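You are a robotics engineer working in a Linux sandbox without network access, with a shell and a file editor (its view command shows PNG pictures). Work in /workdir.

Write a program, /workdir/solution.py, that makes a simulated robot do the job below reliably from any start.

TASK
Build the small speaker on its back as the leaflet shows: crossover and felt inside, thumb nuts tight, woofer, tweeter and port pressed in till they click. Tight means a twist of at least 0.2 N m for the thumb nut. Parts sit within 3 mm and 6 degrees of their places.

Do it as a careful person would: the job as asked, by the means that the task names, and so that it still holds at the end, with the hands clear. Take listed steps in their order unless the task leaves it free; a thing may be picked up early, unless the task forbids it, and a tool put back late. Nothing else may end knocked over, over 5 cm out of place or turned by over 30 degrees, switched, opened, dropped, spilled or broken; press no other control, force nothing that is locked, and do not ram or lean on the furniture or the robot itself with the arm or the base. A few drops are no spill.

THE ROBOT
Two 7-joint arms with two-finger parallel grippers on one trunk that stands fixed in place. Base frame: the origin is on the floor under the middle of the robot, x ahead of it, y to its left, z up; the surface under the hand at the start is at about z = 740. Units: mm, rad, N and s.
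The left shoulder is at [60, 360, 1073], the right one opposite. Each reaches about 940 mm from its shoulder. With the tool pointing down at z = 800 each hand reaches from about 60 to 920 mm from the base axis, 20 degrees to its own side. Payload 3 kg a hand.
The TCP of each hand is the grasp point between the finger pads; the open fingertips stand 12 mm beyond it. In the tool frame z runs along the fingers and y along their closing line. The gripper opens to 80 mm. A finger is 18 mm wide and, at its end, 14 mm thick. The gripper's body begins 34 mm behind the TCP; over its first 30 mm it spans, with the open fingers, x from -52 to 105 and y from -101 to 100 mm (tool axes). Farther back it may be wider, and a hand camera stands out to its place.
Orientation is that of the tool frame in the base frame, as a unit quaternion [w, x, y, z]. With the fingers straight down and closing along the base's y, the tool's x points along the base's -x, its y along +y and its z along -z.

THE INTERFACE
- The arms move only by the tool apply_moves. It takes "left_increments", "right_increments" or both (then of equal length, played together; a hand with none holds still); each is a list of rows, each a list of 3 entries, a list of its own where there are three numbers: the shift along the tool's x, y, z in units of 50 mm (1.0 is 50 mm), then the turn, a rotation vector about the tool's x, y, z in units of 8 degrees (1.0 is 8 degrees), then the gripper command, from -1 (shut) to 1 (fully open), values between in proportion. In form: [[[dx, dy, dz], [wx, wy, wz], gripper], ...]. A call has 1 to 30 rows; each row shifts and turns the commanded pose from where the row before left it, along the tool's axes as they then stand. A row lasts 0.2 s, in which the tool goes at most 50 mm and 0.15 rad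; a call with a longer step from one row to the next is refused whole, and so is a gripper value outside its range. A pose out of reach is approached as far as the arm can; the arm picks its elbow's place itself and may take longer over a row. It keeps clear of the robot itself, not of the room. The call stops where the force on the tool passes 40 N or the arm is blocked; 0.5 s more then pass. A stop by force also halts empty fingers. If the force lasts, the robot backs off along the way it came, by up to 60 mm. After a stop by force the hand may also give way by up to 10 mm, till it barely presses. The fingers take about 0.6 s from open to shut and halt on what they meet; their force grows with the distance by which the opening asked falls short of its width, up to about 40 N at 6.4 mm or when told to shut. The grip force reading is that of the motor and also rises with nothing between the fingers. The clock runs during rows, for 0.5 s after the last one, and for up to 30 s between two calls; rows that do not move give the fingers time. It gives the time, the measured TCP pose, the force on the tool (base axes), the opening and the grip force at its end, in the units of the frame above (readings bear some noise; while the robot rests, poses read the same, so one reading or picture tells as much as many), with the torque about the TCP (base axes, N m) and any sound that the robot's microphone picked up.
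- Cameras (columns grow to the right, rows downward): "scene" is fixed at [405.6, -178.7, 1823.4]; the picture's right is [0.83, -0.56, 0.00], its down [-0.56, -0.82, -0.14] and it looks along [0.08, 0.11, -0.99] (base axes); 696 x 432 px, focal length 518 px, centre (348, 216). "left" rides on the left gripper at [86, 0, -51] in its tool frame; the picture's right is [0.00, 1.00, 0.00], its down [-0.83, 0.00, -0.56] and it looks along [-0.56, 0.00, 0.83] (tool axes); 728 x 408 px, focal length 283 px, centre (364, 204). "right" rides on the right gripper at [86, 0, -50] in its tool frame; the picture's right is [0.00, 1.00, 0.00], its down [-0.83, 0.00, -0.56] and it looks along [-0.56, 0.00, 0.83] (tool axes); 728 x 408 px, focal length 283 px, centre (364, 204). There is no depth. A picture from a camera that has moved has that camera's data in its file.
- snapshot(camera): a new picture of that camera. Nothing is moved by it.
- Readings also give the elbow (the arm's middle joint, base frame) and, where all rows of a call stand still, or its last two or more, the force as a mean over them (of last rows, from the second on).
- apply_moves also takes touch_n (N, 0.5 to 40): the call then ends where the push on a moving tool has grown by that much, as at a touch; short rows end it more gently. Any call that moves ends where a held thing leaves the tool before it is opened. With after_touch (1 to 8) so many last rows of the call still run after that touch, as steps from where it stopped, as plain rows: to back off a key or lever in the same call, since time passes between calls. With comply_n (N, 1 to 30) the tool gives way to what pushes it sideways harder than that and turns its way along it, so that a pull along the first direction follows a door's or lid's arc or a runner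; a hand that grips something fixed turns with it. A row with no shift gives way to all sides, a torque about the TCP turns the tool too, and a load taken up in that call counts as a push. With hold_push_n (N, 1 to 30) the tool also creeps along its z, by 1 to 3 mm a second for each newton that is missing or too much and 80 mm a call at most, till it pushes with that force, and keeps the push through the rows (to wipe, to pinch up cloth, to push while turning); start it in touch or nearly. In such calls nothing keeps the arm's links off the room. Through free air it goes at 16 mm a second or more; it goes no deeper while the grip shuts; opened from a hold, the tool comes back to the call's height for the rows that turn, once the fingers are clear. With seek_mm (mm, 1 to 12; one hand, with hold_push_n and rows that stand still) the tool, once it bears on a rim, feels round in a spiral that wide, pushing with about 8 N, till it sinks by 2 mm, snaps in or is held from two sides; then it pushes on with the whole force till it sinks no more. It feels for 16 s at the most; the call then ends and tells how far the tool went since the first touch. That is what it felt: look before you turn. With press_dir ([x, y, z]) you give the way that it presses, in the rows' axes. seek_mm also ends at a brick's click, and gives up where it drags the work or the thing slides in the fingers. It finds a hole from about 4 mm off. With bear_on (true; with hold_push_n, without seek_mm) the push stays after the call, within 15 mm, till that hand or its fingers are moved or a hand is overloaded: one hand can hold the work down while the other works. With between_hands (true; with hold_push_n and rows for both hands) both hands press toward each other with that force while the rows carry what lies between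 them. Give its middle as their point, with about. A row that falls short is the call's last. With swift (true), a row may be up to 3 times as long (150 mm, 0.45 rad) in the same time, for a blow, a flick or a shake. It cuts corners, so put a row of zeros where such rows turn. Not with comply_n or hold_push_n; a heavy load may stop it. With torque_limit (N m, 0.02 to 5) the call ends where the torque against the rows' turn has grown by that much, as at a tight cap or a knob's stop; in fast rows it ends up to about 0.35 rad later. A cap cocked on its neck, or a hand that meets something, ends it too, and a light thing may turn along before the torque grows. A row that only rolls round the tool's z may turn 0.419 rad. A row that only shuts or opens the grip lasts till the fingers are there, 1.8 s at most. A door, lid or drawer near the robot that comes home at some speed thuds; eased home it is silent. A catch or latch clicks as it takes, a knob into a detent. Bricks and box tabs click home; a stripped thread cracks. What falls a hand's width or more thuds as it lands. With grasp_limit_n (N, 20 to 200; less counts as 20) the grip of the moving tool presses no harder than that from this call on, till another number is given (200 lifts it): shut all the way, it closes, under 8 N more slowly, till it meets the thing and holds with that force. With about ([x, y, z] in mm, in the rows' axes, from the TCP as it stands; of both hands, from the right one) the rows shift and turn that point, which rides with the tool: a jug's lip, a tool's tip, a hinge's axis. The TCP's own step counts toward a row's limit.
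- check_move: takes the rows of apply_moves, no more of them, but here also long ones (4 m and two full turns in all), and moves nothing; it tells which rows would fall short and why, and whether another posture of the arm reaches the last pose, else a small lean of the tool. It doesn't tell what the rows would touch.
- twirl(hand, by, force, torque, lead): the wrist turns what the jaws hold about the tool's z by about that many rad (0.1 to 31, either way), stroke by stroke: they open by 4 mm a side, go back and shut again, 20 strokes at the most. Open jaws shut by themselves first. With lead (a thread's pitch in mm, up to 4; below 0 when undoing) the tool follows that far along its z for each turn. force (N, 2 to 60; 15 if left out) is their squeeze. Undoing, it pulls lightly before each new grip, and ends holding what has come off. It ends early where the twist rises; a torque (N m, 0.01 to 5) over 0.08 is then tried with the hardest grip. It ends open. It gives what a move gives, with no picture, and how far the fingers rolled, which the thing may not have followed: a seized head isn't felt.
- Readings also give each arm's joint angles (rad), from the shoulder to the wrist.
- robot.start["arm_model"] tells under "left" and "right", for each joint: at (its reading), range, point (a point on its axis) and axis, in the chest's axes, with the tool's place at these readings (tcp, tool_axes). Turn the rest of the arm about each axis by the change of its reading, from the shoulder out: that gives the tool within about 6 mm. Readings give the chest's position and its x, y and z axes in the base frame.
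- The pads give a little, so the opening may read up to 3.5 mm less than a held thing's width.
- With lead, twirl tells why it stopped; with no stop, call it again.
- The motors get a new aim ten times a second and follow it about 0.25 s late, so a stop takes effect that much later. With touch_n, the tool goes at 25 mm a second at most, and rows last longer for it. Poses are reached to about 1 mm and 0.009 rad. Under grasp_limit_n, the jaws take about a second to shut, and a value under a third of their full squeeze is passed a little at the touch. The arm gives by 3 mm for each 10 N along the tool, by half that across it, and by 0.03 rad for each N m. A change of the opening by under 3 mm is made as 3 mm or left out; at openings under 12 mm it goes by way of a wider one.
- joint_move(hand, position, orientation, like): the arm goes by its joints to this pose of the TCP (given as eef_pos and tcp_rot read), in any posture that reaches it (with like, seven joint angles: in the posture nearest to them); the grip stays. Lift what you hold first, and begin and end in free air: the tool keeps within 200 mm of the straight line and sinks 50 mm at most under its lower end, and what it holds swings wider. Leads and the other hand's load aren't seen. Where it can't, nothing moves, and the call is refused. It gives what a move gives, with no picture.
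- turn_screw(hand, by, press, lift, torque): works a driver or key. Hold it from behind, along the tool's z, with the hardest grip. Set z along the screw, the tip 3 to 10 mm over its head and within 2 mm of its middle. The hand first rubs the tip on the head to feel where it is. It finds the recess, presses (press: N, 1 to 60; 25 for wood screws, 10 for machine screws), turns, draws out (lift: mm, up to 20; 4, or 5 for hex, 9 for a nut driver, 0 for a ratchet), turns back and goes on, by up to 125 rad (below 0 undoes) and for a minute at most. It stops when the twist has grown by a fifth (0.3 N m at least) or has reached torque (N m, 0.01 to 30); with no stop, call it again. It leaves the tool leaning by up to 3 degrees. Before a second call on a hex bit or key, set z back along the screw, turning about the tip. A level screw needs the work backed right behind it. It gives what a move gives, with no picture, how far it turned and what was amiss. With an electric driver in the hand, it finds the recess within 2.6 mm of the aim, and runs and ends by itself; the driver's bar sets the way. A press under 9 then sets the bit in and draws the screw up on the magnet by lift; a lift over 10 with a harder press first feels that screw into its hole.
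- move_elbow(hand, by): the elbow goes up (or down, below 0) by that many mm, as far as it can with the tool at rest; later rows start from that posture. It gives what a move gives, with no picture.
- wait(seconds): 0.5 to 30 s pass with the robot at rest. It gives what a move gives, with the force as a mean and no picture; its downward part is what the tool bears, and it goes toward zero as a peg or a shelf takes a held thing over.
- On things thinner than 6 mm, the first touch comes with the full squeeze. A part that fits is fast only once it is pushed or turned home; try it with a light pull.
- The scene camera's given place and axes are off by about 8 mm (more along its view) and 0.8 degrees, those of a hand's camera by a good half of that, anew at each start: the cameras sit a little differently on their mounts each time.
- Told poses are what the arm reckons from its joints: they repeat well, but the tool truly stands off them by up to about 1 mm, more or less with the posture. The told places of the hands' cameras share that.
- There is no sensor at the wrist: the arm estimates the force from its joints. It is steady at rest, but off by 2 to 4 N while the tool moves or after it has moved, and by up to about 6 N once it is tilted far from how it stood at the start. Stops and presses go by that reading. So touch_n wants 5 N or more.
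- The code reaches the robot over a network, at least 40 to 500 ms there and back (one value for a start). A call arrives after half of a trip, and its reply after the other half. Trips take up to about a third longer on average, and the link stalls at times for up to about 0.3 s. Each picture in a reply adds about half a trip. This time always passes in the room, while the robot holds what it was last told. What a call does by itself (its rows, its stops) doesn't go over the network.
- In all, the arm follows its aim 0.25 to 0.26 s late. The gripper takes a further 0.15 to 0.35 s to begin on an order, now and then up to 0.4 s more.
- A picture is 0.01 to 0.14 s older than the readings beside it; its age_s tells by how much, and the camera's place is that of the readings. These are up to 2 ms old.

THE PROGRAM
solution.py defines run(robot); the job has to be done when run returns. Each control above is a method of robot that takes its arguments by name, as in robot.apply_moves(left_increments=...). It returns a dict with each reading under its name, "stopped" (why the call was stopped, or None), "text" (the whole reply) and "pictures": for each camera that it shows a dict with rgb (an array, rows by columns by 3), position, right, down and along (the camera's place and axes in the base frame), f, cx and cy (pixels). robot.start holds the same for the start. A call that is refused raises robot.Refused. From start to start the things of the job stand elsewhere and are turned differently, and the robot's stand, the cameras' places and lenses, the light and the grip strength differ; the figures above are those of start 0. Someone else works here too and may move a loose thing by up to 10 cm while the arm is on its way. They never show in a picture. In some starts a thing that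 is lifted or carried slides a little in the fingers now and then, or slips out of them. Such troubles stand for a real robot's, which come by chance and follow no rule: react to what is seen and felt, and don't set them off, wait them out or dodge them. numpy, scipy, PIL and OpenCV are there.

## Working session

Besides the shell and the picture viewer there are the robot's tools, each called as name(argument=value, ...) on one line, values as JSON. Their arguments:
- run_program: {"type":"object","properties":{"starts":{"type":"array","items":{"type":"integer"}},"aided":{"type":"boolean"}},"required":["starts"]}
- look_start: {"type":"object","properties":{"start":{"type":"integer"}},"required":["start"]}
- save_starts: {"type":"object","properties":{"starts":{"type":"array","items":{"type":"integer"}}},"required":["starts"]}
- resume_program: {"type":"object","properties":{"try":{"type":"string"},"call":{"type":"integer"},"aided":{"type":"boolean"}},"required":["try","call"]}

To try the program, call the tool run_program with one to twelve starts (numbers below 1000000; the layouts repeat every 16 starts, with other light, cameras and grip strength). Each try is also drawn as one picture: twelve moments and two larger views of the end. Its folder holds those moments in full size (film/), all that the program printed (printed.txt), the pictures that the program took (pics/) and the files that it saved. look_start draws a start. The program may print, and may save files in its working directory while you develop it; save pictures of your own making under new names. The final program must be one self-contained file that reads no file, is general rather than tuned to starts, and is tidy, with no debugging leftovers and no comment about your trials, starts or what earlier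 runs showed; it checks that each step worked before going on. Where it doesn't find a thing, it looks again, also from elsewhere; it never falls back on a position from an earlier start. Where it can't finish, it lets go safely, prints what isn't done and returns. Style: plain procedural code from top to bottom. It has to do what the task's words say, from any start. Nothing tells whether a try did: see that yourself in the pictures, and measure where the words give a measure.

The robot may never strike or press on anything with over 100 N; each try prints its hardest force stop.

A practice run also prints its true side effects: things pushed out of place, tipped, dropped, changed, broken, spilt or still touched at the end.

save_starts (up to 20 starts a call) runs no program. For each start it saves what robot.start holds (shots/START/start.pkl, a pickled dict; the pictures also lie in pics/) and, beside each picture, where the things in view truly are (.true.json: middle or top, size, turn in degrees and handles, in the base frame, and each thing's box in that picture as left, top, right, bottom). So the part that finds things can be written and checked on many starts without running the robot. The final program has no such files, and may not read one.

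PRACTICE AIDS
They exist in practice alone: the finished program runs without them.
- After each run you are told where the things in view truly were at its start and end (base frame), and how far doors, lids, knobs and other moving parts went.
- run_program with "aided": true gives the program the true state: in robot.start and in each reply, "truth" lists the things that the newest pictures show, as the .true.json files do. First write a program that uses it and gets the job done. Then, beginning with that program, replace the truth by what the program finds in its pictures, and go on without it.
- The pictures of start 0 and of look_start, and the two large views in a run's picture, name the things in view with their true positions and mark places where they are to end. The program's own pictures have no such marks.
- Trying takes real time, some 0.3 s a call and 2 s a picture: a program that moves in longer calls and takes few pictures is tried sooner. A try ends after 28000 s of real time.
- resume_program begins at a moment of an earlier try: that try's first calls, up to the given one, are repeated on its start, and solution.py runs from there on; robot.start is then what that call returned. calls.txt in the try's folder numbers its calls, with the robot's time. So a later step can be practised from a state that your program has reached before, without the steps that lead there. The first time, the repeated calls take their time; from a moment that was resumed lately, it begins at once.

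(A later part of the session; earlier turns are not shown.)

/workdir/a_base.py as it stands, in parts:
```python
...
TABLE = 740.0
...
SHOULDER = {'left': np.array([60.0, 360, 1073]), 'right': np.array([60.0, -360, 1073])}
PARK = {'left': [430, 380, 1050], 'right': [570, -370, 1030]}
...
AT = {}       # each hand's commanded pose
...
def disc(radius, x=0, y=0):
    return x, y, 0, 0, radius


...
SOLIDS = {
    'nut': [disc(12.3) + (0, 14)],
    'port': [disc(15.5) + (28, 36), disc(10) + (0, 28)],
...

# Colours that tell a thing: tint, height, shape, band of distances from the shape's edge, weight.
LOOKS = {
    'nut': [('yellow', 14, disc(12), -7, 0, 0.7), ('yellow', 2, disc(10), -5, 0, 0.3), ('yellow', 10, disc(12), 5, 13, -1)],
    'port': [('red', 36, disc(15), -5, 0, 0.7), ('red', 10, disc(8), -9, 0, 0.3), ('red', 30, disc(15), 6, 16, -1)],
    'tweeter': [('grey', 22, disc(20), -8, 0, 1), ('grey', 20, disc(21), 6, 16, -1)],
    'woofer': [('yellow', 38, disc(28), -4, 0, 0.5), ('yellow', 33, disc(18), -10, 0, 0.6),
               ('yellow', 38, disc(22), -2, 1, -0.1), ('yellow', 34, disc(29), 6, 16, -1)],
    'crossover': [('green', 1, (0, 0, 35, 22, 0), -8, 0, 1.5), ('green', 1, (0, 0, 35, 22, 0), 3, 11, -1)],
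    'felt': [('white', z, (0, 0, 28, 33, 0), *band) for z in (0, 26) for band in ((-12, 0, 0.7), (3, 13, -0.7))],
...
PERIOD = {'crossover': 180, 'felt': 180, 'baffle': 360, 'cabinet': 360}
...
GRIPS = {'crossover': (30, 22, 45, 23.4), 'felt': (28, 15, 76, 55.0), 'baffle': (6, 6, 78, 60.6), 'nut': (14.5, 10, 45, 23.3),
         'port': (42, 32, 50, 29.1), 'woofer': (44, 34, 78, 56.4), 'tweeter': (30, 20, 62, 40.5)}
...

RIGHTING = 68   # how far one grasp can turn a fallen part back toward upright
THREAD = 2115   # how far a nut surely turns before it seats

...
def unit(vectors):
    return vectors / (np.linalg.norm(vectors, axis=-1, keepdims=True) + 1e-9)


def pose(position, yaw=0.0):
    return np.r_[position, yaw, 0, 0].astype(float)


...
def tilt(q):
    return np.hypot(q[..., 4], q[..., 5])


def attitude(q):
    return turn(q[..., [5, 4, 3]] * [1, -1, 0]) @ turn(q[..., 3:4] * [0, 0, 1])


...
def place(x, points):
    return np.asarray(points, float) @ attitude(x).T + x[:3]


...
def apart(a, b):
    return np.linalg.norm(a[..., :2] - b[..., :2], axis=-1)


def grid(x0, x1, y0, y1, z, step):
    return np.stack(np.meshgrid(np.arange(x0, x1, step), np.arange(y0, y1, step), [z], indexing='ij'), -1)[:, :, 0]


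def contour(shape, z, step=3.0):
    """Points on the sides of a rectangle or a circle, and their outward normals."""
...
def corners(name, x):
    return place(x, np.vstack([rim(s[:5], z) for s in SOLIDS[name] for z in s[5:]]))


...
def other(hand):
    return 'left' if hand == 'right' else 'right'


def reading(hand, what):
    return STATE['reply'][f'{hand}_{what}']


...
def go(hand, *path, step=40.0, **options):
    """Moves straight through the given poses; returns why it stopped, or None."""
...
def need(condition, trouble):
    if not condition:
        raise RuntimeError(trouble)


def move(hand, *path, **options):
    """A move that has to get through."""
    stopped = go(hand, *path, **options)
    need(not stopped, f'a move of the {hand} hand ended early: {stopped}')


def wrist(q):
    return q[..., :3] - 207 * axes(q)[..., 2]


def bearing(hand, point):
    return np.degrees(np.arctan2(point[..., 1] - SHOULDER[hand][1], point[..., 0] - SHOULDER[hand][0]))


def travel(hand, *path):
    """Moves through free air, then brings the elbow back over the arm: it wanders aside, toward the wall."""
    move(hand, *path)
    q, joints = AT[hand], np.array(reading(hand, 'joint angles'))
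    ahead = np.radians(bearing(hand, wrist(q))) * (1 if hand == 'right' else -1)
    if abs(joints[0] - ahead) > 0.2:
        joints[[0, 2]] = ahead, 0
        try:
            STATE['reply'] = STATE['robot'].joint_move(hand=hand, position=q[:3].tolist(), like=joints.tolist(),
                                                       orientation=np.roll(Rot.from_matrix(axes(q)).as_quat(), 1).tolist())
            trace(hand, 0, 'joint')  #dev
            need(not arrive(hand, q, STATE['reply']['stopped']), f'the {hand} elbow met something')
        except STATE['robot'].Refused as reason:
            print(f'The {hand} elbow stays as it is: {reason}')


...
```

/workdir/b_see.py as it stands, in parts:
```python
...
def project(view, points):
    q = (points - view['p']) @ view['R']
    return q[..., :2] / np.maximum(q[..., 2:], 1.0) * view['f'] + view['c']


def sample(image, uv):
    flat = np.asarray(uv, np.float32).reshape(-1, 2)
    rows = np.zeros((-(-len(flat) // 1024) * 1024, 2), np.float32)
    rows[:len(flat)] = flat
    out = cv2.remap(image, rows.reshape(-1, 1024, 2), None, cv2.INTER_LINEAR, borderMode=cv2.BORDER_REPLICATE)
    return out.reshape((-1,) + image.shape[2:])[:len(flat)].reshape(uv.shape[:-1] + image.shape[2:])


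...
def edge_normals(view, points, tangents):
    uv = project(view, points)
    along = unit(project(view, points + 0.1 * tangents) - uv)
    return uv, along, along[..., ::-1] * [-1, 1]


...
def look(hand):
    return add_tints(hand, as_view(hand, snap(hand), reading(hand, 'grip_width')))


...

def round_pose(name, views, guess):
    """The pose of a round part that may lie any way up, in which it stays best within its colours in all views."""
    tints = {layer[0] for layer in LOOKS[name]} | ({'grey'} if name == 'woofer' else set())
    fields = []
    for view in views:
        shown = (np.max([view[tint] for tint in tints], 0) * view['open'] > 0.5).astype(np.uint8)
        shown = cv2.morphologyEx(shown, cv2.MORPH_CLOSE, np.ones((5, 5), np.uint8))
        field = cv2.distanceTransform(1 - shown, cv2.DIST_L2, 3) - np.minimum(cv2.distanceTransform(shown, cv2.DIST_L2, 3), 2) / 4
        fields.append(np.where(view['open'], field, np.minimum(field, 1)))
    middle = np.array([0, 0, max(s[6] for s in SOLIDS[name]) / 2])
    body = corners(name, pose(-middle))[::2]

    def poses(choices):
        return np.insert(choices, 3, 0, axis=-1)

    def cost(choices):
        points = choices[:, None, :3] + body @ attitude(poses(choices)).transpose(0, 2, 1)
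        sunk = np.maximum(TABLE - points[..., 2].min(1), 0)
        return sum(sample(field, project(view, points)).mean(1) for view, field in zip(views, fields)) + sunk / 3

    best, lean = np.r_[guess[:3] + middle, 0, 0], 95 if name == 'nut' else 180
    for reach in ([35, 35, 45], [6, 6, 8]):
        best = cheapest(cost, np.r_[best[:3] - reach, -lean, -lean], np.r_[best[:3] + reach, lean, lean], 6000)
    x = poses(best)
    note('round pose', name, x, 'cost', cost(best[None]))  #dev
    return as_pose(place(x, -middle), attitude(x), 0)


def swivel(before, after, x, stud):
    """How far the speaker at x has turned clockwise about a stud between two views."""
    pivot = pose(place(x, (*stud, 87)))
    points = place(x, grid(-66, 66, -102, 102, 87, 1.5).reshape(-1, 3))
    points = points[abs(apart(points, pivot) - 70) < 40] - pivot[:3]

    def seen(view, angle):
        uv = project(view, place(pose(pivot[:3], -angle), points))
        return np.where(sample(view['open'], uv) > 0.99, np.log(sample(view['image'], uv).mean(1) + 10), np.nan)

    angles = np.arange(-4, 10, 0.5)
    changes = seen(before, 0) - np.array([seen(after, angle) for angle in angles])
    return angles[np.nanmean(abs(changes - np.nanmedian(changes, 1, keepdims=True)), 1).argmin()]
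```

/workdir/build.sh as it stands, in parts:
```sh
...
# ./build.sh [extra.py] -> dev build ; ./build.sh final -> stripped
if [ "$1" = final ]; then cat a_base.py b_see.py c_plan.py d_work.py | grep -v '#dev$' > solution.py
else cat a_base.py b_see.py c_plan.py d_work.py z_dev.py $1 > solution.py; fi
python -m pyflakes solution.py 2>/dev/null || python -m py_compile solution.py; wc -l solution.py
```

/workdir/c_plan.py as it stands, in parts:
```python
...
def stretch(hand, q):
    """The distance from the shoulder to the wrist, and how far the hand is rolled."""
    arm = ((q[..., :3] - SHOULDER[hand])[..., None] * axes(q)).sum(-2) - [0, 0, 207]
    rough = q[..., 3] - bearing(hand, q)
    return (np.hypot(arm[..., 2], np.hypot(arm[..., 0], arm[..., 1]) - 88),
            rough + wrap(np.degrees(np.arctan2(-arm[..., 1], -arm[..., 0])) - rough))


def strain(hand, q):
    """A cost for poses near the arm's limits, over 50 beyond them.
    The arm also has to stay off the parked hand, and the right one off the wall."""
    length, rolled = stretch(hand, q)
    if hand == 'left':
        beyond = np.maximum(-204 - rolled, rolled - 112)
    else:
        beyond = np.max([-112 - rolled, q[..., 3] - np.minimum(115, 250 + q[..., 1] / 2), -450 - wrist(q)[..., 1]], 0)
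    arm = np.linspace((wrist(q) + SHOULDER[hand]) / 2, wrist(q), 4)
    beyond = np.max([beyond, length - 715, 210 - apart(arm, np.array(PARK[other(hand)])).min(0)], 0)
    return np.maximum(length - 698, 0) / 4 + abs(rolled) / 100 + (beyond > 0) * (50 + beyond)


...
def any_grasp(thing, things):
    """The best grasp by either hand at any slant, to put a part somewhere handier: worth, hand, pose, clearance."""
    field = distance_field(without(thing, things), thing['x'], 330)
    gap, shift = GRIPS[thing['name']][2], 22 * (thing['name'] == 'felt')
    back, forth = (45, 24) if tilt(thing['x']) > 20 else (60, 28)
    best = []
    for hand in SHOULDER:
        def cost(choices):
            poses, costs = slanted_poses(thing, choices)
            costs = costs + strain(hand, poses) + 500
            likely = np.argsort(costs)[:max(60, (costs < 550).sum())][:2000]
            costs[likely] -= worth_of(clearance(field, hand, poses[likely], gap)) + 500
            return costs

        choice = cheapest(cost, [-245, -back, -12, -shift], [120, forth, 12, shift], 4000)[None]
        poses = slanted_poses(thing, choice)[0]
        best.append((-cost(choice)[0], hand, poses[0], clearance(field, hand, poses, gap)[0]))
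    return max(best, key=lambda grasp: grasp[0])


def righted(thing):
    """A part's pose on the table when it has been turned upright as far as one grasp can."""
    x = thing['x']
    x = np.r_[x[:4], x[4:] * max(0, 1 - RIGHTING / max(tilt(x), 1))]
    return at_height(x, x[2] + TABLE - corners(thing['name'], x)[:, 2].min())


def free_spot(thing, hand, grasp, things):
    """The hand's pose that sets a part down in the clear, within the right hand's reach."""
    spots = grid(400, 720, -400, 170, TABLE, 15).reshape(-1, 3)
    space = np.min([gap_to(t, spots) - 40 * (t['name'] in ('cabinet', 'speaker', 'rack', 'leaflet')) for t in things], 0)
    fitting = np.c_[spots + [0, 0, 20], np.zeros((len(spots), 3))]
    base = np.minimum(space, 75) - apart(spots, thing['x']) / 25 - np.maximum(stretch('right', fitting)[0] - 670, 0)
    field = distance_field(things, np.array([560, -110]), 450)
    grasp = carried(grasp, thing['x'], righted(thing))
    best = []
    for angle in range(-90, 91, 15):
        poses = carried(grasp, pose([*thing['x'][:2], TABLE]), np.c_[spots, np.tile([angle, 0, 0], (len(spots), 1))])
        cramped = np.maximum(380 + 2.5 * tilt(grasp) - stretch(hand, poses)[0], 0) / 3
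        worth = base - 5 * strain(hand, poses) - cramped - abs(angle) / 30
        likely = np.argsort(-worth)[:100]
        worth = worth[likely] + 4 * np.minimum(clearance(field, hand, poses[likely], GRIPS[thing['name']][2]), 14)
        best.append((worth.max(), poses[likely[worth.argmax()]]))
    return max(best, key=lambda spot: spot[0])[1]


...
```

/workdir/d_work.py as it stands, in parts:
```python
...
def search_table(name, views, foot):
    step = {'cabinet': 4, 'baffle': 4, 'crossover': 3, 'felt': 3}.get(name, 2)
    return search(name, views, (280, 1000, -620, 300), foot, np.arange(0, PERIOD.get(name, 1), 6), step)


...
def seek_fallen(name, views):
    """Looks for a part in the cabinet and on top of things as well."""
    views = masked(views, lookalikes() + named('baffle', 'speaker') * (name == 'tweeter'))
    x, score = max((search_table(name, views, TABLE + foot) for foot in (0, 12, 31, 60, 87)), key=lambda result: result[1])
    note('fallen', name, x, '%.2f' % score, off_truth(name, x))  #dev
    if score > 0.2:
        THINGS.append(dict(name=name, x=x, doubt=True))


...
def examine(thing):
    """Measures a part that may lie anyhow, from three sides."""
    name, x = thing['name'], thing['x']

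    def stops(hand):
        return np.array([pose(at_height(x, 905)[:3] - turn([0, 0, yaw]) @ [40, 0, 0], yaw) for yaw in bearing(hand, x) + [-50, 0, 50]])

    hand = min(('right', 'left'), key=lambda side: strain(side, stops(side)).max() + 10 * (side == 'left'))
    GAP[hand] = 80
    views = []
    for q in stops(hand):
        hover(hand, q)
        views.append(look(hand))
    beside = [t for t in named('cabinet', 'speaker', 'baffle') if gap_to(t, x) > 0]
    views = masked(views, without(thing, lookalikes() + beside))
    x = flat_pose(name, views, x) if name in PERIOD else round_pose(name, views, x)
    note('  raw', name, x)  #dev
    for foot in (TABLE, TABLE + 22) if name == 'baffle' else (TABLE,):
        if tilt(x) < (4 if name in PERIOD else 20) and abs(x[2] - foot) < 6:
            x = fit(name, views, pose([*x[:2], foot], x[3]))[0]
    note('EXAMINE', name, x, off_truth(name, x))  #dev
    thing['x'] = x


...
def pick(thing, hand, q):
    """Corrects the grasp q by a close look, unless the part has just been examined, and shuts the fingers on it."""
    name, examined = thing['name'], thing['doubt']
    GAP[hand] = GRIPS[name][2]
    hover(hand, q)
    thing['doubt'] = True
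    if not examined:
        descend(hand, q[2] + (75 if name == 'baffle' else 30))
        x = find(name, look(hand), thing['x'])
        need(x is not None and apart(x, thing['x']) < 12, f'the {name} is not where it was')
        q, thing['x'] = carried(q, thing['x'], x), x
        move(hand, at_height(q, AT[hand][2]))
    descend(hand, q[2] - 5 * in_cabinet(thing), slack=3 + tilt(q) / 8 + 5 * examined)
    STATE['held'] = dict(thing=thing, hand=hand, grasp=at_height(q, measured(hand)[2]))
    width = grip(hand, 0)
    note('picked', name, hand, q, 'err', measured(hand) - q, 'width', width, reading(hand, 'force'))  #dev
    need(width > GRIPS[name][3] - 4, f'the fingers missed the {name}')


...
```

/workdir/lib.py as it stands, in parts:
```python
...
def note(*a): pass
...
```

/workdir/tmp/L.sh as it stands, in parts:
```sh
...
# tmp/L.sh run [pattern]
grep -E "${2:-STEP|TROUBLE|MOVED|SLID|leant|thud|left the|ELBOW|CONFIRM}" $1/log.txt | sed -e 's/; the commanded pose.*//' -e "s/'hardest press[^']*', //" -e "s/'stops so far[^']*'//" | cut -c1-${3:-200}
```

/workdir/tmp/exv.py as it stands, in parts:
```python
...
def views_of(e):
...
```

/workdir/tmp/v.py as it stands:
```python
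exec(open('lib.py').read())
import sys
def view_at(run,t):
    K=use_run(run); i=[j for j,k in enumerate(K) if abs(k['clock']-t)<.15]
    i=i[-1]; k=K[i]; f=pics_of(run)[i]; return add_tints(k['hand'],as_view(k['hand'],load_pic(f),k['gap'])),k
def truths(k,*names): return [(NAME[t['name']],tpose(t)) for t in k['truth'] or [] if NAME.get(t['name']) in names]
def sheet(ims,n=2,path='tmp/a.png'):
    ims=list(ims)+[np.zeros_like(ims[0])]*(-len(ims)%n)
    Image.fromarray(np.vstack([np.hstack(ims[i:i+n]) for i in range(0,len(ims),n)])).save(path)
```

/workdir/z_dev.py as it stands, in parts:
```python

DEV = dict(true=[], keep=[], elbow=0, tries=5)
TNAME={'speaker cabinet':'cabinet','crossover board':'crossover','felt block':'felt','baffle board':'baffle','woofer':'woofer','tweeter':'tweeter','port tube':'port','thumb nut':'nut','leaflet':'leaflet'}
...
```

View /workdir/tmp/a.png

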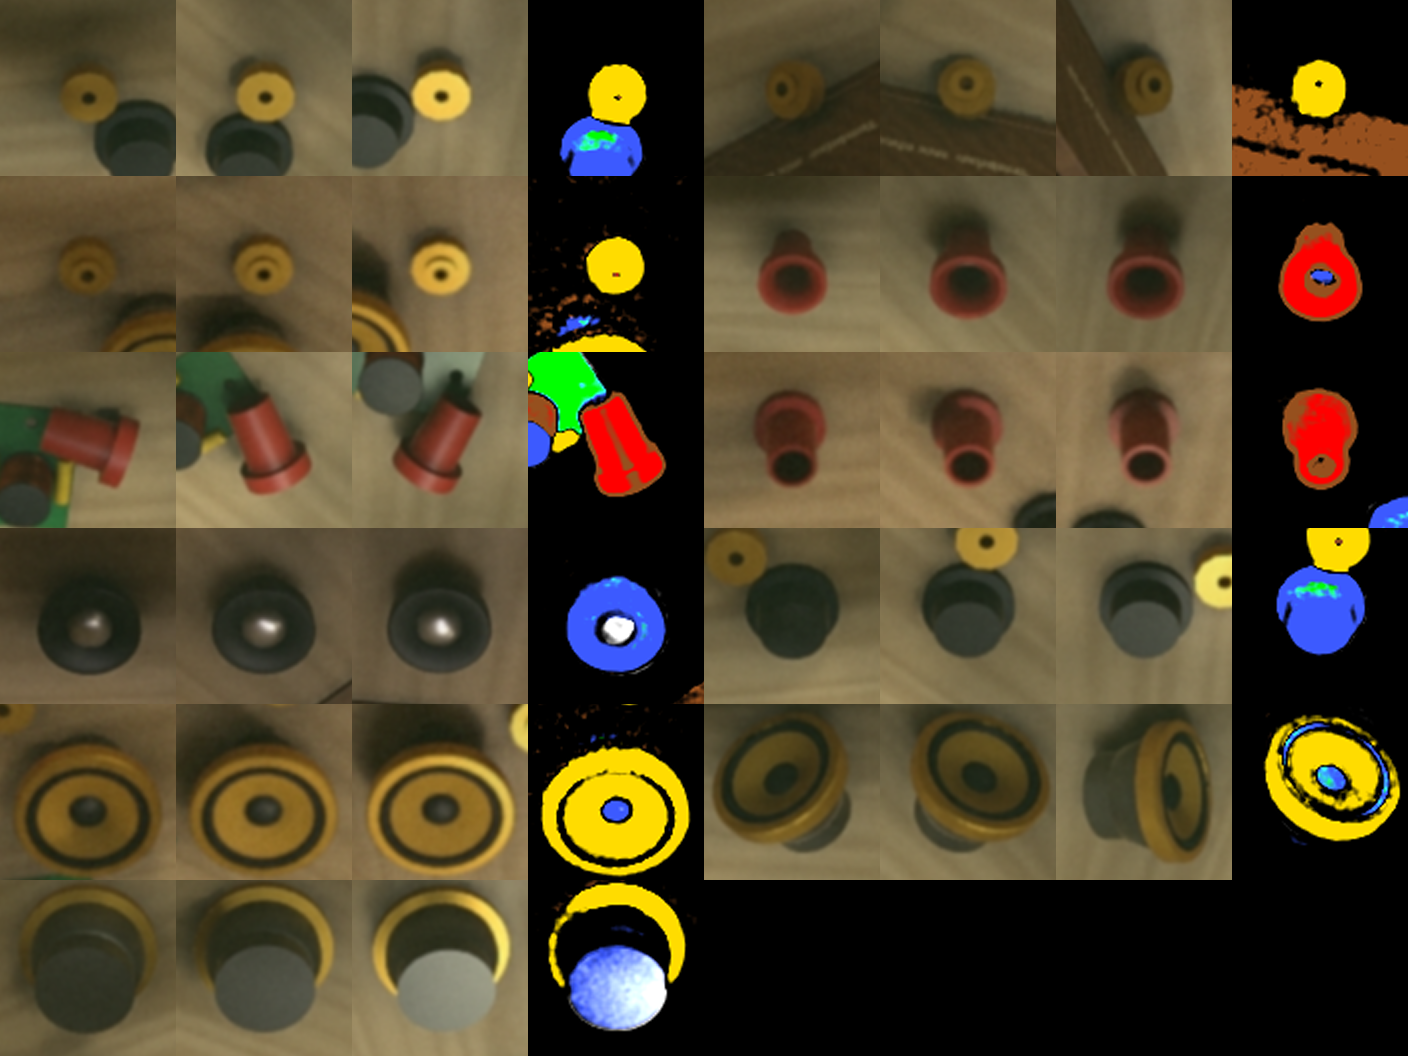

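```bash
cd /workdir && f(){ sed -e 's/F \[.*elb/elb/' -e "s/'hardest press[^']*', //" -e 's/  */ /g' | cut -c1-$1; }; grep -E "^ *(39[6-9]|40[0-9]|41[0-5])\.. right" runs/027_start11/trace.txt | f 190; echo; grep -E "^ *(7[0-3][0-9])\.. left" runs/027_start14/trace.txt | f 330 | head -16; cat > tmp/t4.py <<'EOF'
exec(open('tmp/exv.py').read())
PR={'nut':[(12.3,14),(12.3,5),(7.5,5),(7.5,0),(3.2,0),(3.2,14)],'port':[(15.5,36),(15.5,28),(10.5,28),(10,0),(8,0),(12,36)],
'tweeter':[(21,24),(21,16),(14,16),(14,0),(9,24)],'woofer':[(29,38),(29,30),(22,30),(19.5,0),(24.3,38),(19.6,37),(7,30)]}
ims=[]
for run,clock,i in (('14','316.5',2),('11','284.7',1),('11','273.9',2),('11','263.8',2),('11','396.3',2),('11','241.2',2),('11','567.4',0),('14','342.7',2)):
    e=[e for e in E if e['run'].endswith(run) and e['clock']==clock][0]; v=views_of(e)[i]
    r=25 if e['name']=='nut' else 50; s=7 if e['name']=='nut' else 3.5
    u=project(v,np.array(e['true']['centre'],float)); M=np.array([[s,0,(r-u[0])*s],[0,s,(r-u[1])*s]])
    raw=e['pics'][i]['rgb'].astype(float); 
    im=cv2.warpAffine(raw,M,(350,350),flags=cv2.INTER_CUBIC); im=np.clip(255*(np.maximum(im,0)/np.percentile(im,99.5))**0.8,0,255).astype(np.uint8)
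    print(e['name'],e['true'],'px/mm %.2f'%(s*v['f']/((np.array(e['true']['centre'])-v['p'])@v['R'][:,2])))
    ims.append(im)
sheet(ims,4)
EOF
python tmp/t4.py
```

```text
 396.3 right 8 {} [ 448.3 -227.8 904.7 73.2 -0.2 0. ] elb [110.0, -347.9, 1395.9] [0.476, -0.099, -0.154, 2.688, -0.026, 0.555, -0.93] None []
 402.2 right 14 {} [ 433.5 -193.1 939.8 2.8 26.6 1.3] elb [42.1, -321.0, 1397.1] [-0.08, -0.293, 0.476, 2.92, -0.469, 0.054, 0.82] None []
 403.5 right 0 joint [ 434.1 -192.3 939.6 3.2 26.5 1.3] elb [57.1, -347.0, 1399.0] [0.155, -0.255, 0.166, 2.875, -0.841, 0.108, 1.091] None []
 410.1 right 37 {'touch_n': 9} [ 434.1 -190.4 807.8 3.5 26.8 1.2] elb [238.0, -439.1, 1335.1] [-0.792, 0.475, 1.038, 2.637, -2.091, 0.496, 2.07] stopped in row 29 (right hand): the arm was b
 410.9 right 1 {} [ 434.1 -190.4 807.7 3.5 26.8 1.2] elb [238.0, -439.1, 1335.1] [-0.792, 0.475, 1.038, 2.637, -2.089, 0.496, 2.07] None ['the right forearm leant on something, up to 25 N', 
 411.8 right 7 {} [ 434.1 -189.6 809.1 3.4 26.7 1.3] elb [237.1, -439.1, 1336.0] [-0.796, 0.469, 1.045, 2.639, -2.08, 0.494, 2.065] stopped in row 2 (right hand): the arm was blocked; the co
 412.7 right 7 {} [ 433. -188.9 816.4 3.4 26.7 1.3] elb [229.2, -438.0, 1341.1] [-0.833, 0.449, 1.087, 2.649, -2.049, 0.482, 2.046] stopped in row 2 (right hand): the arm was blocked; the co
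 414.8 right 7 {} [ 431.7 -188.7 940.3 3.4 26.6 1.3] elb [47.1, -331.9, 1398.1] [0.014, -0.279, 0.354, 2.899, -0.663, 0.08, 0.969] None ['stops so far: 3']

 702.8 left 35 {'touch_n': 9} [ 393.3 -158.5 786.9 -100.7 1.4 -21.6] elb [233.2, 174.9, 1278.9] [0.723, 0.641, 0.295, 2.133, 0.37, 0.072, -1.189] None []
 704.5 left 35 {'touch_n': 9} [ 393.4 -158.6 762.8 -100.7 1.4 -21.6] elb [243.8, 168.1, 1262.1] [0.716, 0.705, 0.302, 2.108, 0.361, 0.033, -1.199] None []
 706.6 left 1 {} [ 393.9 -158.5 765.1 -100.6 1.2 -21.9] elb [245.1, 170.0, 1264.1] [0.703, 0.702, 0.311, 2.11, 0.361, 0.038, -1.203] None []
 707.9 left 3 {} [ 393.9 -158.5 765.1 -100.6 1.2 -21.9] elb [245.1, 170.0, 1264.1] [0.703, 0.702, 0.311, 2.11, 0.361, 0.038, -1.203] None []
 710.5 left 9 {} [ 393.3 -158.3 932.4 -100.6 1.3 -21.7] elb [168.0, 231.1, 1352.9] [0.752, 0.29, 0.246, 2.192, 0.349, 0.358, -1.087] None []
 715.9 left 12 {} [ 402.8 -158.4 969.4 -115.7 10.1 44.9] elb [178.1, 109.0, 1245.1] [1.115, 0.759, 0.047, 1.227, -0.489, 1.826, -0.817] None []
 722.6 left 37 {'touch_n': 9} [ 402.2 -158.5 821.2 -115.8 10.2 44.7] elb [191.1, 83.0, 1185.0] [1.122, 0.965, 0.019, 1.248, -0.468, 1.613, -0.731] None []
 724.8 left 37 {'touch_n': 9} [ 401.9 -158.6 786.6 -115.7 10.1 44.8] elb [195.1, 76.9, 1163.9] [1.122, 1.033, 0.021, 1.218, -0.471, 1.578, -0.716] None []
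 726.4 left 3 {'touch_n': 6} [ 402.3 -159.7 779.1 -115.7 10.1 44.8] elb [196.1, 75.0, 1157.9] [1.121, 1.052, 0.021, 1.203, -0.471, 1.574, -0.714] stopped in row 3 (left hand): the force on the tool changed by as much as was asked; the commanded pose now lies on the row's line, as far along as the tool got ["stopped in row 3 (lef
 727.8 left 1 {} [ 402.4 -159.7 779.1 -115.7 10.1 44.8] elb [196.1, 75.0, 1157.9] [1.121, 1.052, 0.021, 1.203, -0.471, 1.574, -0.714] None []
 730.5 left 10 {} [ 401.1 -160.2 968.6 -115.9 10.1 45.1] elb [177.1, 107.0, 1243.0] [1.127, 0.768, 0.035, 1.215, -0.482, 1.831, -0.824] None []
 731.6 left 2 {} [ 401.2 -160.2 1040.4 -115.9 10.2 45. ] elb [171.0, 112.9, 1256.0] [1.138, 0.721, 0.033, 1.119, -0.497, 1.96, -0.887] None []
 732.8 left 21 {} [ 401.5 -136.8 1040.3 -106.6 9.5 41.4] elb [166.0, 142.0, 1292.1] [1.11, 0.579, 0.024, 1.335, -0.457, 1.827, -0.703] None ['left hand out of reach, approached as far as the arm can: row 2 (row 2: the arm would meet the other arm; short by 4.0 mm and 0.035 rad)']
 733.7 left 1 {} [ 401.4 -136.8 1039.8 -106.8 9.5 41.4] elb [166.0, 142.0, 1292.1] [1.11, 0.579, 0.024, 1.335, -0.456, 1.827, -0.705] None []
 734.7 left 19 {} [ 401.8 -135.9 1039.2 -106.3 9.4 41.4] elb [166.0, 142.8, 1293.0] [1.11, 0.578, 0.024, 1.34, -0.456, 1.822, -0.698] None ['left hand out of reach, approached as far as the arm can: row 1 (row 1: the arm would meet the other arm; short by 13.0 mm and 0.105 rad)']
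 736.4 left 1 {} [ 401.5 -136.4 1040.6 -106.3 9.4 41.2] elb [116.9, 119.0, 1286.1] [1.51, 0.634, -0.534, 1.354, -0.211, 1.759, -0.859] None []
nut {'name': 'thumb nut', 'centre': [539.0, -37.0, 747.0], 'size': [25.0, 25.0, 14.0], 'yaw': 58.0, 'tilt': 180, 'foot_top_z': [740.0, 754.0]} px/mm 8.10
nut {'name': 'thumb nut', 'centre': [561.0, -123.0, 753.0], 'size': [25.0, 25.0, 14.0], 'yaw': -4.0, 'tilt': 131, 'foot_top_z': [736.0, 770.0]} px/mm 8.11
nut {'name': 'thumb nut', 'centre': [532.0, 56.0, 747.0], 'size': [25.0, 25.0, 14.0], 'yaw': -99.0, 'tilt': 0, 'foot_top_z': [740.0, 754.0]} px/mm 7.96
tweeter {'name': 'tweeter', 'centre': [565.0, 75.0, 752.0], 'size': [42.0, 42.0, 24.0], 'yaw': -90.0, 'tilt': 180, 'foot_top_z': [740.0, 764.0]} px/mm 4.00
woofer {'name': 'woofer', 'centre': [438.0, -191.0, 759.0], 'size': [58.0, 58.0, 38.0], 'yaw': 171.0, 'tilt': 180, 'foot_top_z': [740.0, 778.0]} px/mm 4.23
woofer {'name': 'woofer', 'centre': [453.0, 129.0, 764.0], 'size': [58.0, 58.0, 38.0], 'yaw': -4.0, 'tilt': 72, 'foot_top_z': [725.0, 803.0]} px/mm 4.18
port {'name': 'port tube', 'centre': [435.0, 13.0, 753.0], 'size': [31.0, 31.0, 36.0], 'yaw': -109.0, 'tilt': 79, 'foot_top_z': [733.0, 774.0]} px/mm 4.15
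port {'name': 'port tube', 'centre': [369.0, -72.0, 758.0], 'size': [31.0, 31.0, 36.0], 'yaw': -157.0, 'tilt': 180, 'foot_top_z': [740.0, 776.0]} px/mm 4.14
```

View /workdir/tmp/a.png

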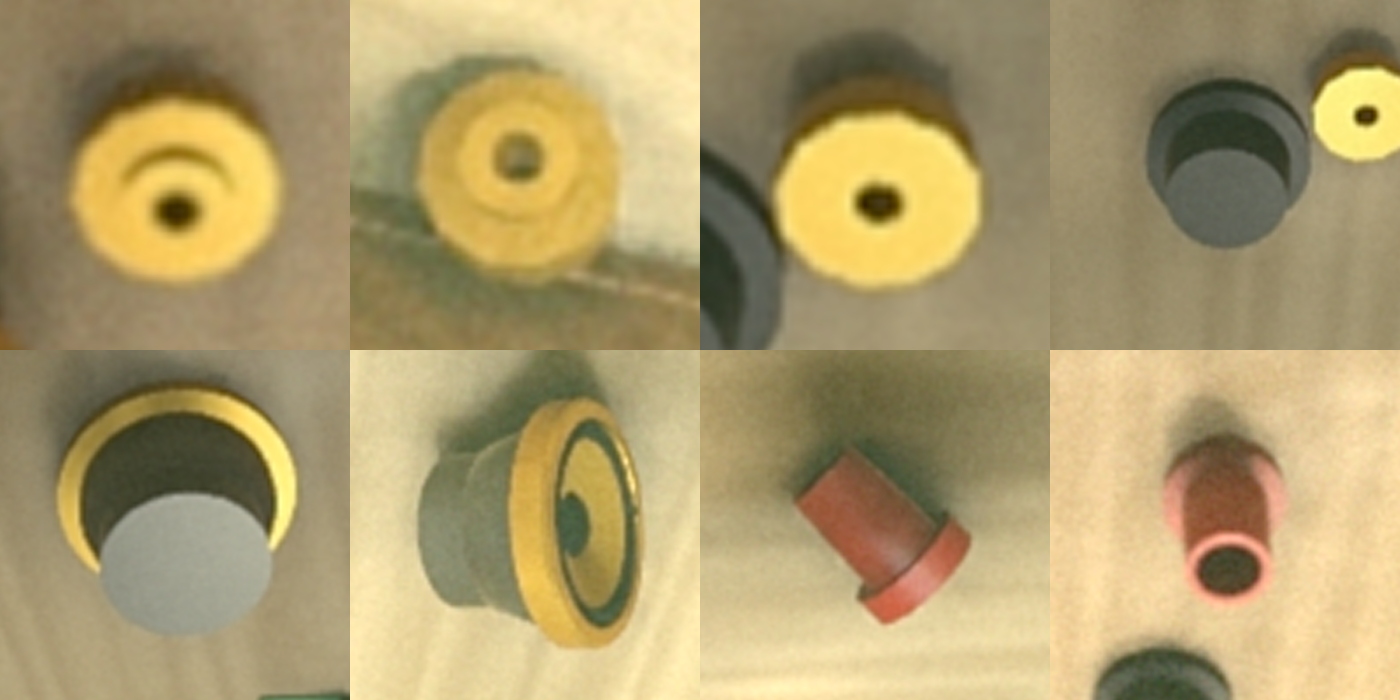

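```bash
cd /workdir && python - <<'EOF'
s=open('a_base.py').read()
s=s.replace('''# Colours that tell a thing''','''# Radius and height of the rims of the round parts, from foot to top, and their tilt when they lie on their side.
PROFILES = {'nut': [(3, 0), (7, 0), (7, 4), (12.3, 4), (12.3, 14), (3, 14)],
            'port': [(8, 0), (10.2, 0), (10.2, 28), (15.5, 28), (15.5, 36), (12, 36)],
            'tweeter': [(15, 0), (15, 16), (21, 16), (21, 24), (8, 24)],
            'woofer': [(19.5, 0), (23.5, 30), (29, 30), (29, 38), (24.3, 38), (19.6, 38)]}
LYING = {'nut': 90, 'port': 79, 'tweeter': 69, 'woofer': 72}

# Colours that tell a thing''')
s=s.replace("'nut': [disc(12.3) + (0, 14)],","'nut': [disc(12.3) + (4, 14), disc(7) + (0, 4)],")
open('a_base.py','w').write(s)
s=open('b_see.py').read()
a=s.index("def round_pose("); b=s.index("def swivel(")
s=s[:a]+'''def round_outline(name, x, view):
    """Points on the rims and flanks of a round part that show in a view, and their tangents."""
    radii, heights = np.array(PROFILES[name]).T
    eye = (view['p'] - x[:3]) @ attitude(x)
    points, normals = map(np.vstack, zip(*[contour(disc(r), z) for r, z in PROFILES[name]]))
    levels = np.arange(1, heights[-1], 2.0)
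    flank = np.outer(np.interp(levels, heights, radii), unit(np.cross([0, 0, 1], eye))) + np.outer(levels, [0, 0, 1])
    points = np.vstack([points, flank, flank * [-1, -1, 1]])
    tangents = np.vstack([np.cross([0, 0, 1], normals), np.tile([0, 0, 1], (2 * len(levels), 1))])
    sight = points[:, None] + unit(eye - points)[:, None] * np.arange(1, 60.0)[:, None]
    shows = (np.hypot(sight[..., 0], sight[..., 1]) > np.interp(sight[..., 2], heights, radii, 0, 0) - 0.4).all(1)
    return place(x, points[shows]), tangents[shows] @ attitude(x).T


def edge_directions(view):
    """For each pixel, cosine and sine of twice the angle across its edge, near 1 in size on the middle of a clear edge."""
    colour = np.log(view['image'] + 15)
    u, v = cv2.Sobel(colour, -1, 1, 0) / 8, cv2.Sobel(colour, -1, 0, 1) / 8
    strongest = cv2.dilate((u * u + v * v).sum(2), np.ones((3, 3))) + 0.001
    return np.dstack([(u * u - v * v).sum(2), 2 * (u * v).sum(2)]) * (view['open'] / strongest)[..., None]


def round_pose(name, views, guess):
    """The pose of a round part that may lie any way up, by trying its outline in many attitudes."""
    middle = np.array([0, 0, PROFILES[name][-1][1] / 2])
    leans = [(0, 0), (180, 0)] + [(tip * np.cos(a), tip * np.sin(a)) for tip in (35, LYING[name], 135) for a in np.radians(range(0, 360, 15))]
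    shifts = np.stack([grid(-40, 41, -40, 41, z, 1.5).reshape(-1, 3) for z in range(-21, 22, 3)]).reshape(-1, 3)
    fields = [edge_directions(view) for view in views]
    best = (-np.inf,)
    for lean in leans:
        x = np.r_[guess[:3], 0, lean]
        x[2] += guess[2] - corners(name, x)[:, 2].min()
        x[:2] += (guess[:3] - place(x, middle))[:2]
        lowest = guess[2] + shifts[:, 2] - TABLE
        score = -10 * (lowest < -4) - 0.03 * (lowest > 4) - 0.05 * (round(tilt(x)) in (35, 135))
        for view, field in zip(views, fields):
            uv, _, across = edge_normals(view, *round_outline(name, x, view))
            spot, template = np.round(uv - project(view, place(x, middle))).astype(int).clip(-70, 70) + 70, np.zeros((141, 141, 2), np.float32)
            np.add.at(template, (spot[:, 1], spot[:, 0]), np.c_[across[:, 0] ** 2 - across[:, 1] ** 2, 2 * across[:, 0] * across[:, 1]])
            match = sum(cv2.filter2D(field[..., i], -1, template[..., i]) for i in (0, 1)) - 0.3 * len(uv)
            score = score + sample(cv2.dilate(match, np.ones((5, 5))), project(view, place(x, middle) + shifts)) / (25 * middle[2])
        best = max(best, (score.max(), x + np.r_[shifts[score.argmax()], 0, 0, 0]), key=lambda option: option[0])
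        DEBUG.append((score.max(), round(tilt(x))))  #dev
    return best[1]


'''+s[b:]
open('b_see.py','w').write(s)
s=open('z_dev.py').read()
s=s.replace("DEV = dict(","DEBUG = []\nDEV = dict(")
open('z_dev.py','w').write(s)
EOF
cat > tmp/t5.py <<'EOF'
exec(open('tmp/exv.py').read())
import time
part=int(sys.argv[1]); ims=[]
for i,e in enumerate(E):
    if i%2!=part: continue
    V=views_of(e); t0=time.time(); DEBUG.clear()
    x=round_pose(e['name'],V,pose([*e['guess'][:2],TABLE])); h=PROFILES[e['name']][-1][1]/2
    by={}
    for s,t in DEBUG: by[t]=max(by.get(t,-9),s)
    ok=abs(tilt(x)-e['true']['tilt'])<15
    print(i,'  ' if ok else 'XX',e['name'],e['true']['tilt'],'got',round(tilt(x)),place(x,(0,0,h))-e['true']['centre'],' '.join('%d:%.2f'%k for k in sorted(by.items())),'%.0fs'%(time.time()-t0),flush=True)
EOF
(python tmp/t5.py 0 > tmp/o1.txt 2>&1 & python tmp/t5.py 1 > tmp/o2.txt 2>&1; wait); cat tmp/o1.txt tmp/o2.txt | sort -k2,3
```

```text
Still running in the background as job /tmp/bash_jobs.1000/e23edd1b7d24 (pid 5557).
```

```bash
cd /workdir && cat tmp/o1.txt tmp/o2.txt | sort -k2,3; kill -- -$(cat /tmp/bash_jobs.1000/e23edd1b7d24/pid)
```

```text
3    nut 0 got 0 [0.5 0.5 0. ] 0:0.37 35:0.04 90:-0.11 135:-0.07 180:0.07 28s
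4    nut 131 got 135 [-2.   -1.5   3.57] 0:0.12 35:0.04 90:-0.11 135:0.19 180:0.01 30s
18    nut 180 got 180 [1.5 0.  0. ] 0:0.35 35:0.21 90:-0.03 135:0.09 180:0.50 29s
19    nut 180 got 180 [0.  1.5 0. ] 0:0.32 35:0.23 90:-0.02 135:0.08 180:0.44 29s
29    nut 180 got 180 [-1.  0.  3.] 0:0.34 35:0.21 90:0.05 135:0.05 180:0.57 27s
30    nut 180 got 180 [-0.5  0.5  0. ] 0:0.32 35:0.22 90:-0.03 135:0.06 180:0.55 29s
10    port 0 got 0 [ 0.5 -2.   0. ] 0:0.27 35:0.02 79:-0.06 135:-0.07 180:0.07 28s
12    port 0 got 0 [ 1.   0.5 -3. ] 0:0.28 35:0.07 79:-0.07 135:-0.07 180:0.06 27s
14    port 0 got 0 [ 0.5 -0.5  0. ] 0:0.26 35:0.01 79:-0.06 135:-0.08 180:0.02 28s
37    port 0 got 0 [-0. -1.  3.] 0:0.26 35:0.02 79:-0.07 135:-0.10 180:0.04 29s
39    port 0 got 0 [ 0.5  1.5 -3. ] 0:0.23 35:0.04 79:-0.08 135:-0.08 180:0.01 29s
9    port 0 got 0 [ 1.  1. -3.] 0:0.26 35:0.02 79:-0.05 135:-0.07 180:0.07 30s
20    port 180 got 180 [ 1.   0.5 -3. ] 0:-0.15 35:-0.14 79:-0.12 135:-0.16 180:0.27 30s
11    port 79 got 79 [0.5  2.   0.18] 0:-0.14 35:-0.16 79:0.02 135:-0.16 180:-0.13 28s
13    port 79 got 79 [-1.   -2.5   0.18] 0:-0.18 35:-0.17 79:0.01 135:-0.17 180:-0.21 28s
27    port 79 got 79 [-0.5   0.    0.18] 0:-0.09 35:-0.12 79:0.10 135:-0.17 180:-0.13 27s
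36    port 79 got 79 [1.   0.   0.18] 0:-0.10 35:-0.12 79:0.12 135:-0.18 180:-0.12 29s
38    port 79 got 79 [-0.5   0.5   3.18] 0:-0.14 35:-0.16 79:-0.02 135:-0.18 180:-0.14 29s
8    port 79 got 79 [ 0.   -0.    0.18] 0:-0.10 35:-0.14 79:-0.02 135:-0.15 180:-0.10 30s
1    port 83 got 79 [-1.   -1.5   2.18] 0:-0.16 35:-0.17 79:-0.02 135:-0.19 180:-0.19 29s
7    port 83 got 79 [ 0.5  -2.    2.18] 0:-0.16 35:-0.16 79:-0.05 135:-0.20 180:-0.18 29s
28    tweeter 0 got 0 [ 1.5  0.  -3. ] 0:0.25 35:0.05 69:-0.01 135:0.03 180:0.07 27s
15    tweeter 180 got 180 [-2.  -0.5  0. ] 0:-0.03 35:-0.10 69:-0.10 135:-0.10 180:0.20 27s
17    tweeter 180 got 180 [ 0.  -1.5  0. ] 0:0.05 35:-0.07 69:-0.08 135:-0.05 180:0.34 28s
2    tweeter 180 got 180 [-0.5  0.  -3. ] 0:-0.03 35:-0.12 69:-0.13 135:-0.11 180:0.21 28s
16    woofer 0 got 0 [ 1.5 -1.   0. ] 0:0.41 35:0.05 72:-0.04 135:0.03 180:0.05 28s
21    woofer 0 got 0 [ 0. -1.  0.] 0:0.39 35:0.05 72:-0.05 135:0.03 180:0.04 30s
23    woofer 0 got 0 [ 1.   0.5 -3. ] 0:0.33 35:0.03 72:-0.03 135:-0.00 180:0.08 29s
34    woofer 0 got 0 [ 1.  0. -3.] 0:0.35 35:0.06 72:-0.07 135:0.02 180:0.11 30s
25    woofer 180 got 180 [-1.  -0.5  0. ] 0:-0.07 35:-0.13 72:-0.13 135:-0.12 180:0.18 28s
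6    woofer 180 got 180 [-1.5  0.  -3. ] 0:-0.08 35:-0.15 72:-0.15 135:-0.14 180:0.18 29s
0    woofer 72 got 72 [1.   0.   0.26] 0:-0.05 35:-0.08 72:0.24 135:-0.03 180:-0.03 29s
22    woofer 72 got 72 [-1.   -1.5   3.26] 0:-0.15 35:-0.17 72:0.18 135:-0.15 180:-0.10 29s
24    woofer 72 got 72 [-0.    3.    0.26] 0:0.01 35:-0.02 72:0.15 135:-0.00 180:0.01 28s
26    woofer 72 got 72 [1.5  1.   0.26] 0:-0.06 35:-0.11 72:0.16 135:-0.03 180:-0.04 27s
31    woofer 72 got 72 [ 1.5  -0.5   0.26] 0:-0.06 35:-0.11 72:0.16 135:-0.03 180:-0.05 29s
32    woofer 72 got 72 [ 1.5  -0.5   3.26] 0:-0.08 35:-0.11 72:0.17 135:-0.08 180:-0.02 29s
33    woofer 72 got 72 [-2.5   1.    0.26] 0:-0.05 35:-0.09 72:0.08 135:-0.08 180:-0.03 29s
35    woofer 72 got 72 [-2.    1.5  -2.74] 0:-0.14 35:-0.16 72:-0.01 135:-0.14 180:-0.08 30s
5    woofer 72 got 72 [ 1.    1.5  -2.74] 0:-0.05 35:-0.09 72:0.22 135:-0.03 180:-0.03 30s
```

```bash
cd /workdir && python - <<'EOF'
s=open('b_see.py').read()
a=s.index("def edge_directions("); b=s.index("def swivel(")
s=s[:a]+'''def edge_directions(view, centre):
    """For the pixels round a centre, cosine and sine of twice the angle across their edge, near 1 in size on a clear one."""
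    colour = np.log(view['image'] + 15)
    u, v = cv2.Sobel(colour, -1, 1, 0) / 8, cv2.Sobel(colour, -1, 0, 1) / 8
    strongest = cv2.dilate((u * u + v * v).sum(2), np.ones((3, 3))) + 0.001
    field = np.dstack([(u * u - v * v).sum(2), 2 * (u * v).sum(2)]) * (view['open'] / strongest)[..., None]
    return sample(field, centre + np.dstack(np.meshgrid(np.arange(-140, 141), np.arange(-140, 141))))


def round_pose(name, views, guess):
    """The pose of a round part that may lie any way up, by trying its outline in many attitudes, or None."""
    middle = np.array([0, 0, PROFILES[name][-1][1] / 2])
    leans = [(0, 0), (180, 0)] + [(tip * np.cos(a), tip * np.sin(a)) for tip in (35, LYING[name], 135) for a in np.radians(range(0, 360, 12))]
    shifts = np.stack([grid(-40, 41, -40, 41, z, 1.5) for z in range(-21, 22, 3)]).reshape(-1, 3)
    centres = [project(view, guess[:3] + middle).round() for view in views]
    fields = [edge_directions(view, centre) for view, centre in zip(views, centres)]
    best = (-0.1, None)
    for lean in leans:
        x = np.r_[guess[:3], 0, lean]
        x[:3] += np.r_[(guess[:3] - place(x, middle))[:2], guess[2] - corners(name, x)[:, 2].min()]
        lowest = guess[2] + shifts[:, 2] - TABLE
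        score = -10 * (lowest < -4) - 0.03 * (lowest > 4) - 0.04 * (round(tilt(x)) in (35, 135))
        for view, field, centre in zip(views, fields, centres):
            uv, _, across = edge_normals(view, *round_outline(name, x, view))
            column, row = np.round(uv - project(view, place(x, middle)) + 70).astype(int).clip(0, 140).T
            template = np.zeros((141, 141, 2), np.float32)
            np.add.at(template, (row, column), np.c_[across[:, 0] ** 2 - across[:, 1] ** 2, 2 * across[:, 0] * across[:, 1]])
            match = cv2.dilate(cv2.matchTemplate(field, template, cv2.TM_CCORR), np.ones((5, 5))) - 0.3 * len(uv)
            score = score + sample(match, project(view, place(x, middle) + shifts) - centre + 70) / (25 * middle[2])
        best = max(best, (score.max(), x + pose(shifts[score.argmax()])), key=lambda option: option[0])
        DEBUG.append((score.max(), round(tilt(x))))  #dev
    return best[1]


'''+s[b:]
open('b_see.py','w').write(s)

s=open('a_base.py').read()
s=s.replace("""    'crossover': [('green', 1""","""    'upturned woofer': [('yellow', 8, disc(29), -5, 0, 1), ('yellow', 8, disc(29), 6, 16, -1), ('yellow', 38, disc(17), -99, 0, -0.5)],
    'crossover': [('green', 1""")
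s=s.replace('''RIGHTING = 68   # how far one grasp can turn a fallen part back toward upright
''','')
s=s.replace('''    move(hand, *path)
    q, joints = AT[hand], np.array(reading(hand, 'joint angles'))
    ahead = np.radians(bearing(hand, wrist(q))) * (1 if hand == 'right' else -1)
    if abs(joints[0] - ahead) > 0.2:
''','''    stopped = go(hand, *path)
    q, joints = path[-1], np.array(reading(hand, 'joint angles'))
    need(not stopped or stopped == 'out of reach' and min(q[2], AT[hand][2]) > 990, f'the {hand} hand did not get through: {stopped}')
    ahead = np.radians(bearing(hand, wrist(q))) * (1 if hand == 'right' else -1)
    if stopped or abs(joints[0] - ahead) > 0.2:
''')
s=s.replace('''            print(f'The {hand} elbow stays as it is: {reason}')''','''            need(not stopped, f'the {hand} hand did not get through: {reason}')''')
open('a_base.py','w').write(s)

s=open('c_plan.py').read()
s=s.replace("""    beyond = np.max([beyond, length - 715, 210 - apart(arm, np.array(PARK[other(hand)])).min(0)], 0)
    return np.maximum(length - 698, 0) / 4 + abs(rolled) / 100 + (beyond > 0) * (50 + beyond)
""","""    across = 165 - abs(wrist(q)[..., 1] - SHOULDER[other(hand)][1])
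    beyond = np.max([beyond, across, length - 715, 210 - apart(arm, np.array(PARK[other(hand)])).min(0)], 0)
    cramped = np.maximum(300 + 5 * np.minimum(tilt(q), 40) - length, 0)
    return np.maximum(length - 698, 0) / 4 + cramped / 5 + abs(rolled) / 100 + (beyond > 0) * (50 + beyond)
""")
s=s.replace("""        cramped = np.maximum(380 + 2.5 * tilt(grasp) - stretch(hand, poses)[0], 0) / 3
        worth = base - 5 * strain(hand, poses) - cramped - abs(angle) / 30
""","""        worth = base - 5 * strain(hand, poses) - abs(angle) / 30
""")
s=s.replace("np.maximum(stretch('right', fitting)[0] - 670, 0)","np.maximum(abs(stretch('right', fitting)[0] - 525) - 145, 0)")
s=s.replace("x = np.r_[x[:4], x[4:] * max(0, 1 - RIGHTING / max(tilt(x), 1))]","x = np.r_[x[:4], x[4:] * max(0, 1 - (76 if tilt(x) > 140 else 68) / max(tilt(x), 1))]")
s=s.replace("back, forth = (45, 24) if tilt(thing['x']) > 20 else (60, 28)","back, forth = (52, 24) if tilt(thing['x']) > 20 else (60, 28)")
open('c_plan.py','w').write(s)

s=open('d_work.py').read()
s=s.replace("""    x, score = max((search_table(name, views, TABLE + foot) for foot in (0, 12, 31, 60, 87)), key=lambda result: result[1])
""","""    looks = [look for look in LOOKS if look.endswith(name)]
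    x, score = max((search_table(look, views, TABLE + foot) for look in looks for foot in (0, 12, 31, 60, 87)), key=lambda result: result[1])
""").replace("    if score > 0.2:\n","    if score > 0.15:\n")
s=s.replace("""    note('  raw', name, x)  #dev
""","""    note('  raw', name, x)  #dev
    need(x is not None, f'the {name} could not be made out')
""")
s=s.replace("if tilt(x) < (4 if name in PERIOD else 20) and abs(x[2] - foot) < 6:","if tilt(x) < 4 and abs(x[2] - foot) < 7:")
s=s.replace("need(width > GRIPS[name][3] - 4, f'the fingers missed the {name}')","need(width > (12 if examined else GRIPS[name][3] - 4), f'the fingers missed the {name}')")
s=s.replace("looks = [look for look in LOOKS if look.endswith(name)]","kinds = [kind for kind in LOOKS if kind.endswith(name)]").replace("search_table(look, views, TABLE + foot) for look in looks","search_table(kind, views, TABLE + foot) for kind in kinds")
open('d_work.py','w').write(s)
EOF
(timeout 500 python tmp/t5.py 0 > tmp/o1.txt 2>&1 & timeout 500 python tmp/t5.py 1 > tmp/o2.txt 2>&1; wait); cat tmp/o1.txt tmp/o2.txt | sort -k2,3 | awk 'NR%5==0 || /XX/ || /rror/'; cat tmp/o1.txt tmp/o2.txt | wc -l
```

```text
29    nut 180 got 180 [-1.  0.  3.] 0:0.34 35:0.21 90:0.03 135:0.05 180:0.57 9s
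37    port 0 got 0 [-0. -1.  3.] 0:0.26 35:0.04 79:-0.03 135:-0.09 180:0.04 9s
9    port 0 got 0 [ 1.  1. -3.] 0:0.26 35:0.03 79:-0.04 135:-0.06 180:0.07 10s
36    port 79 got 79 [1.   0.   0.18] 0:-0.10 35:-0.11 79:0.12 135:-0.17 180:-0.12 10s
46    port 79 got 79 [ 3.5   3.5  -2.82] 0:-0.11 35:-0.14 79:0.00 135:-0.14 180:-0.13 11s
15    tweeter 180 got 180 [-2.  -0.5  0. ] 0:-0.03 35:-0.11 69:-0.10 135:-0.09 180:0.20 9s
23    woofer 0 got 0 [ 1.   0.5 -3. ] 0:0.33 35:0.04 72:-0.06 135:0.01 180:0.08 9s
22    woofer 72 got 72 [ 0.5  -0.    0.36] 0:-0.15 35:-0.16 72:0.25 135:-0.13 180:-0.10 9s
33    woofer 72 got 72 [ 2.    2.5  -2.59] 0:-0.05 35:-0.08 72:0.15 135:-0.07 180:-0.03 9s
47
```

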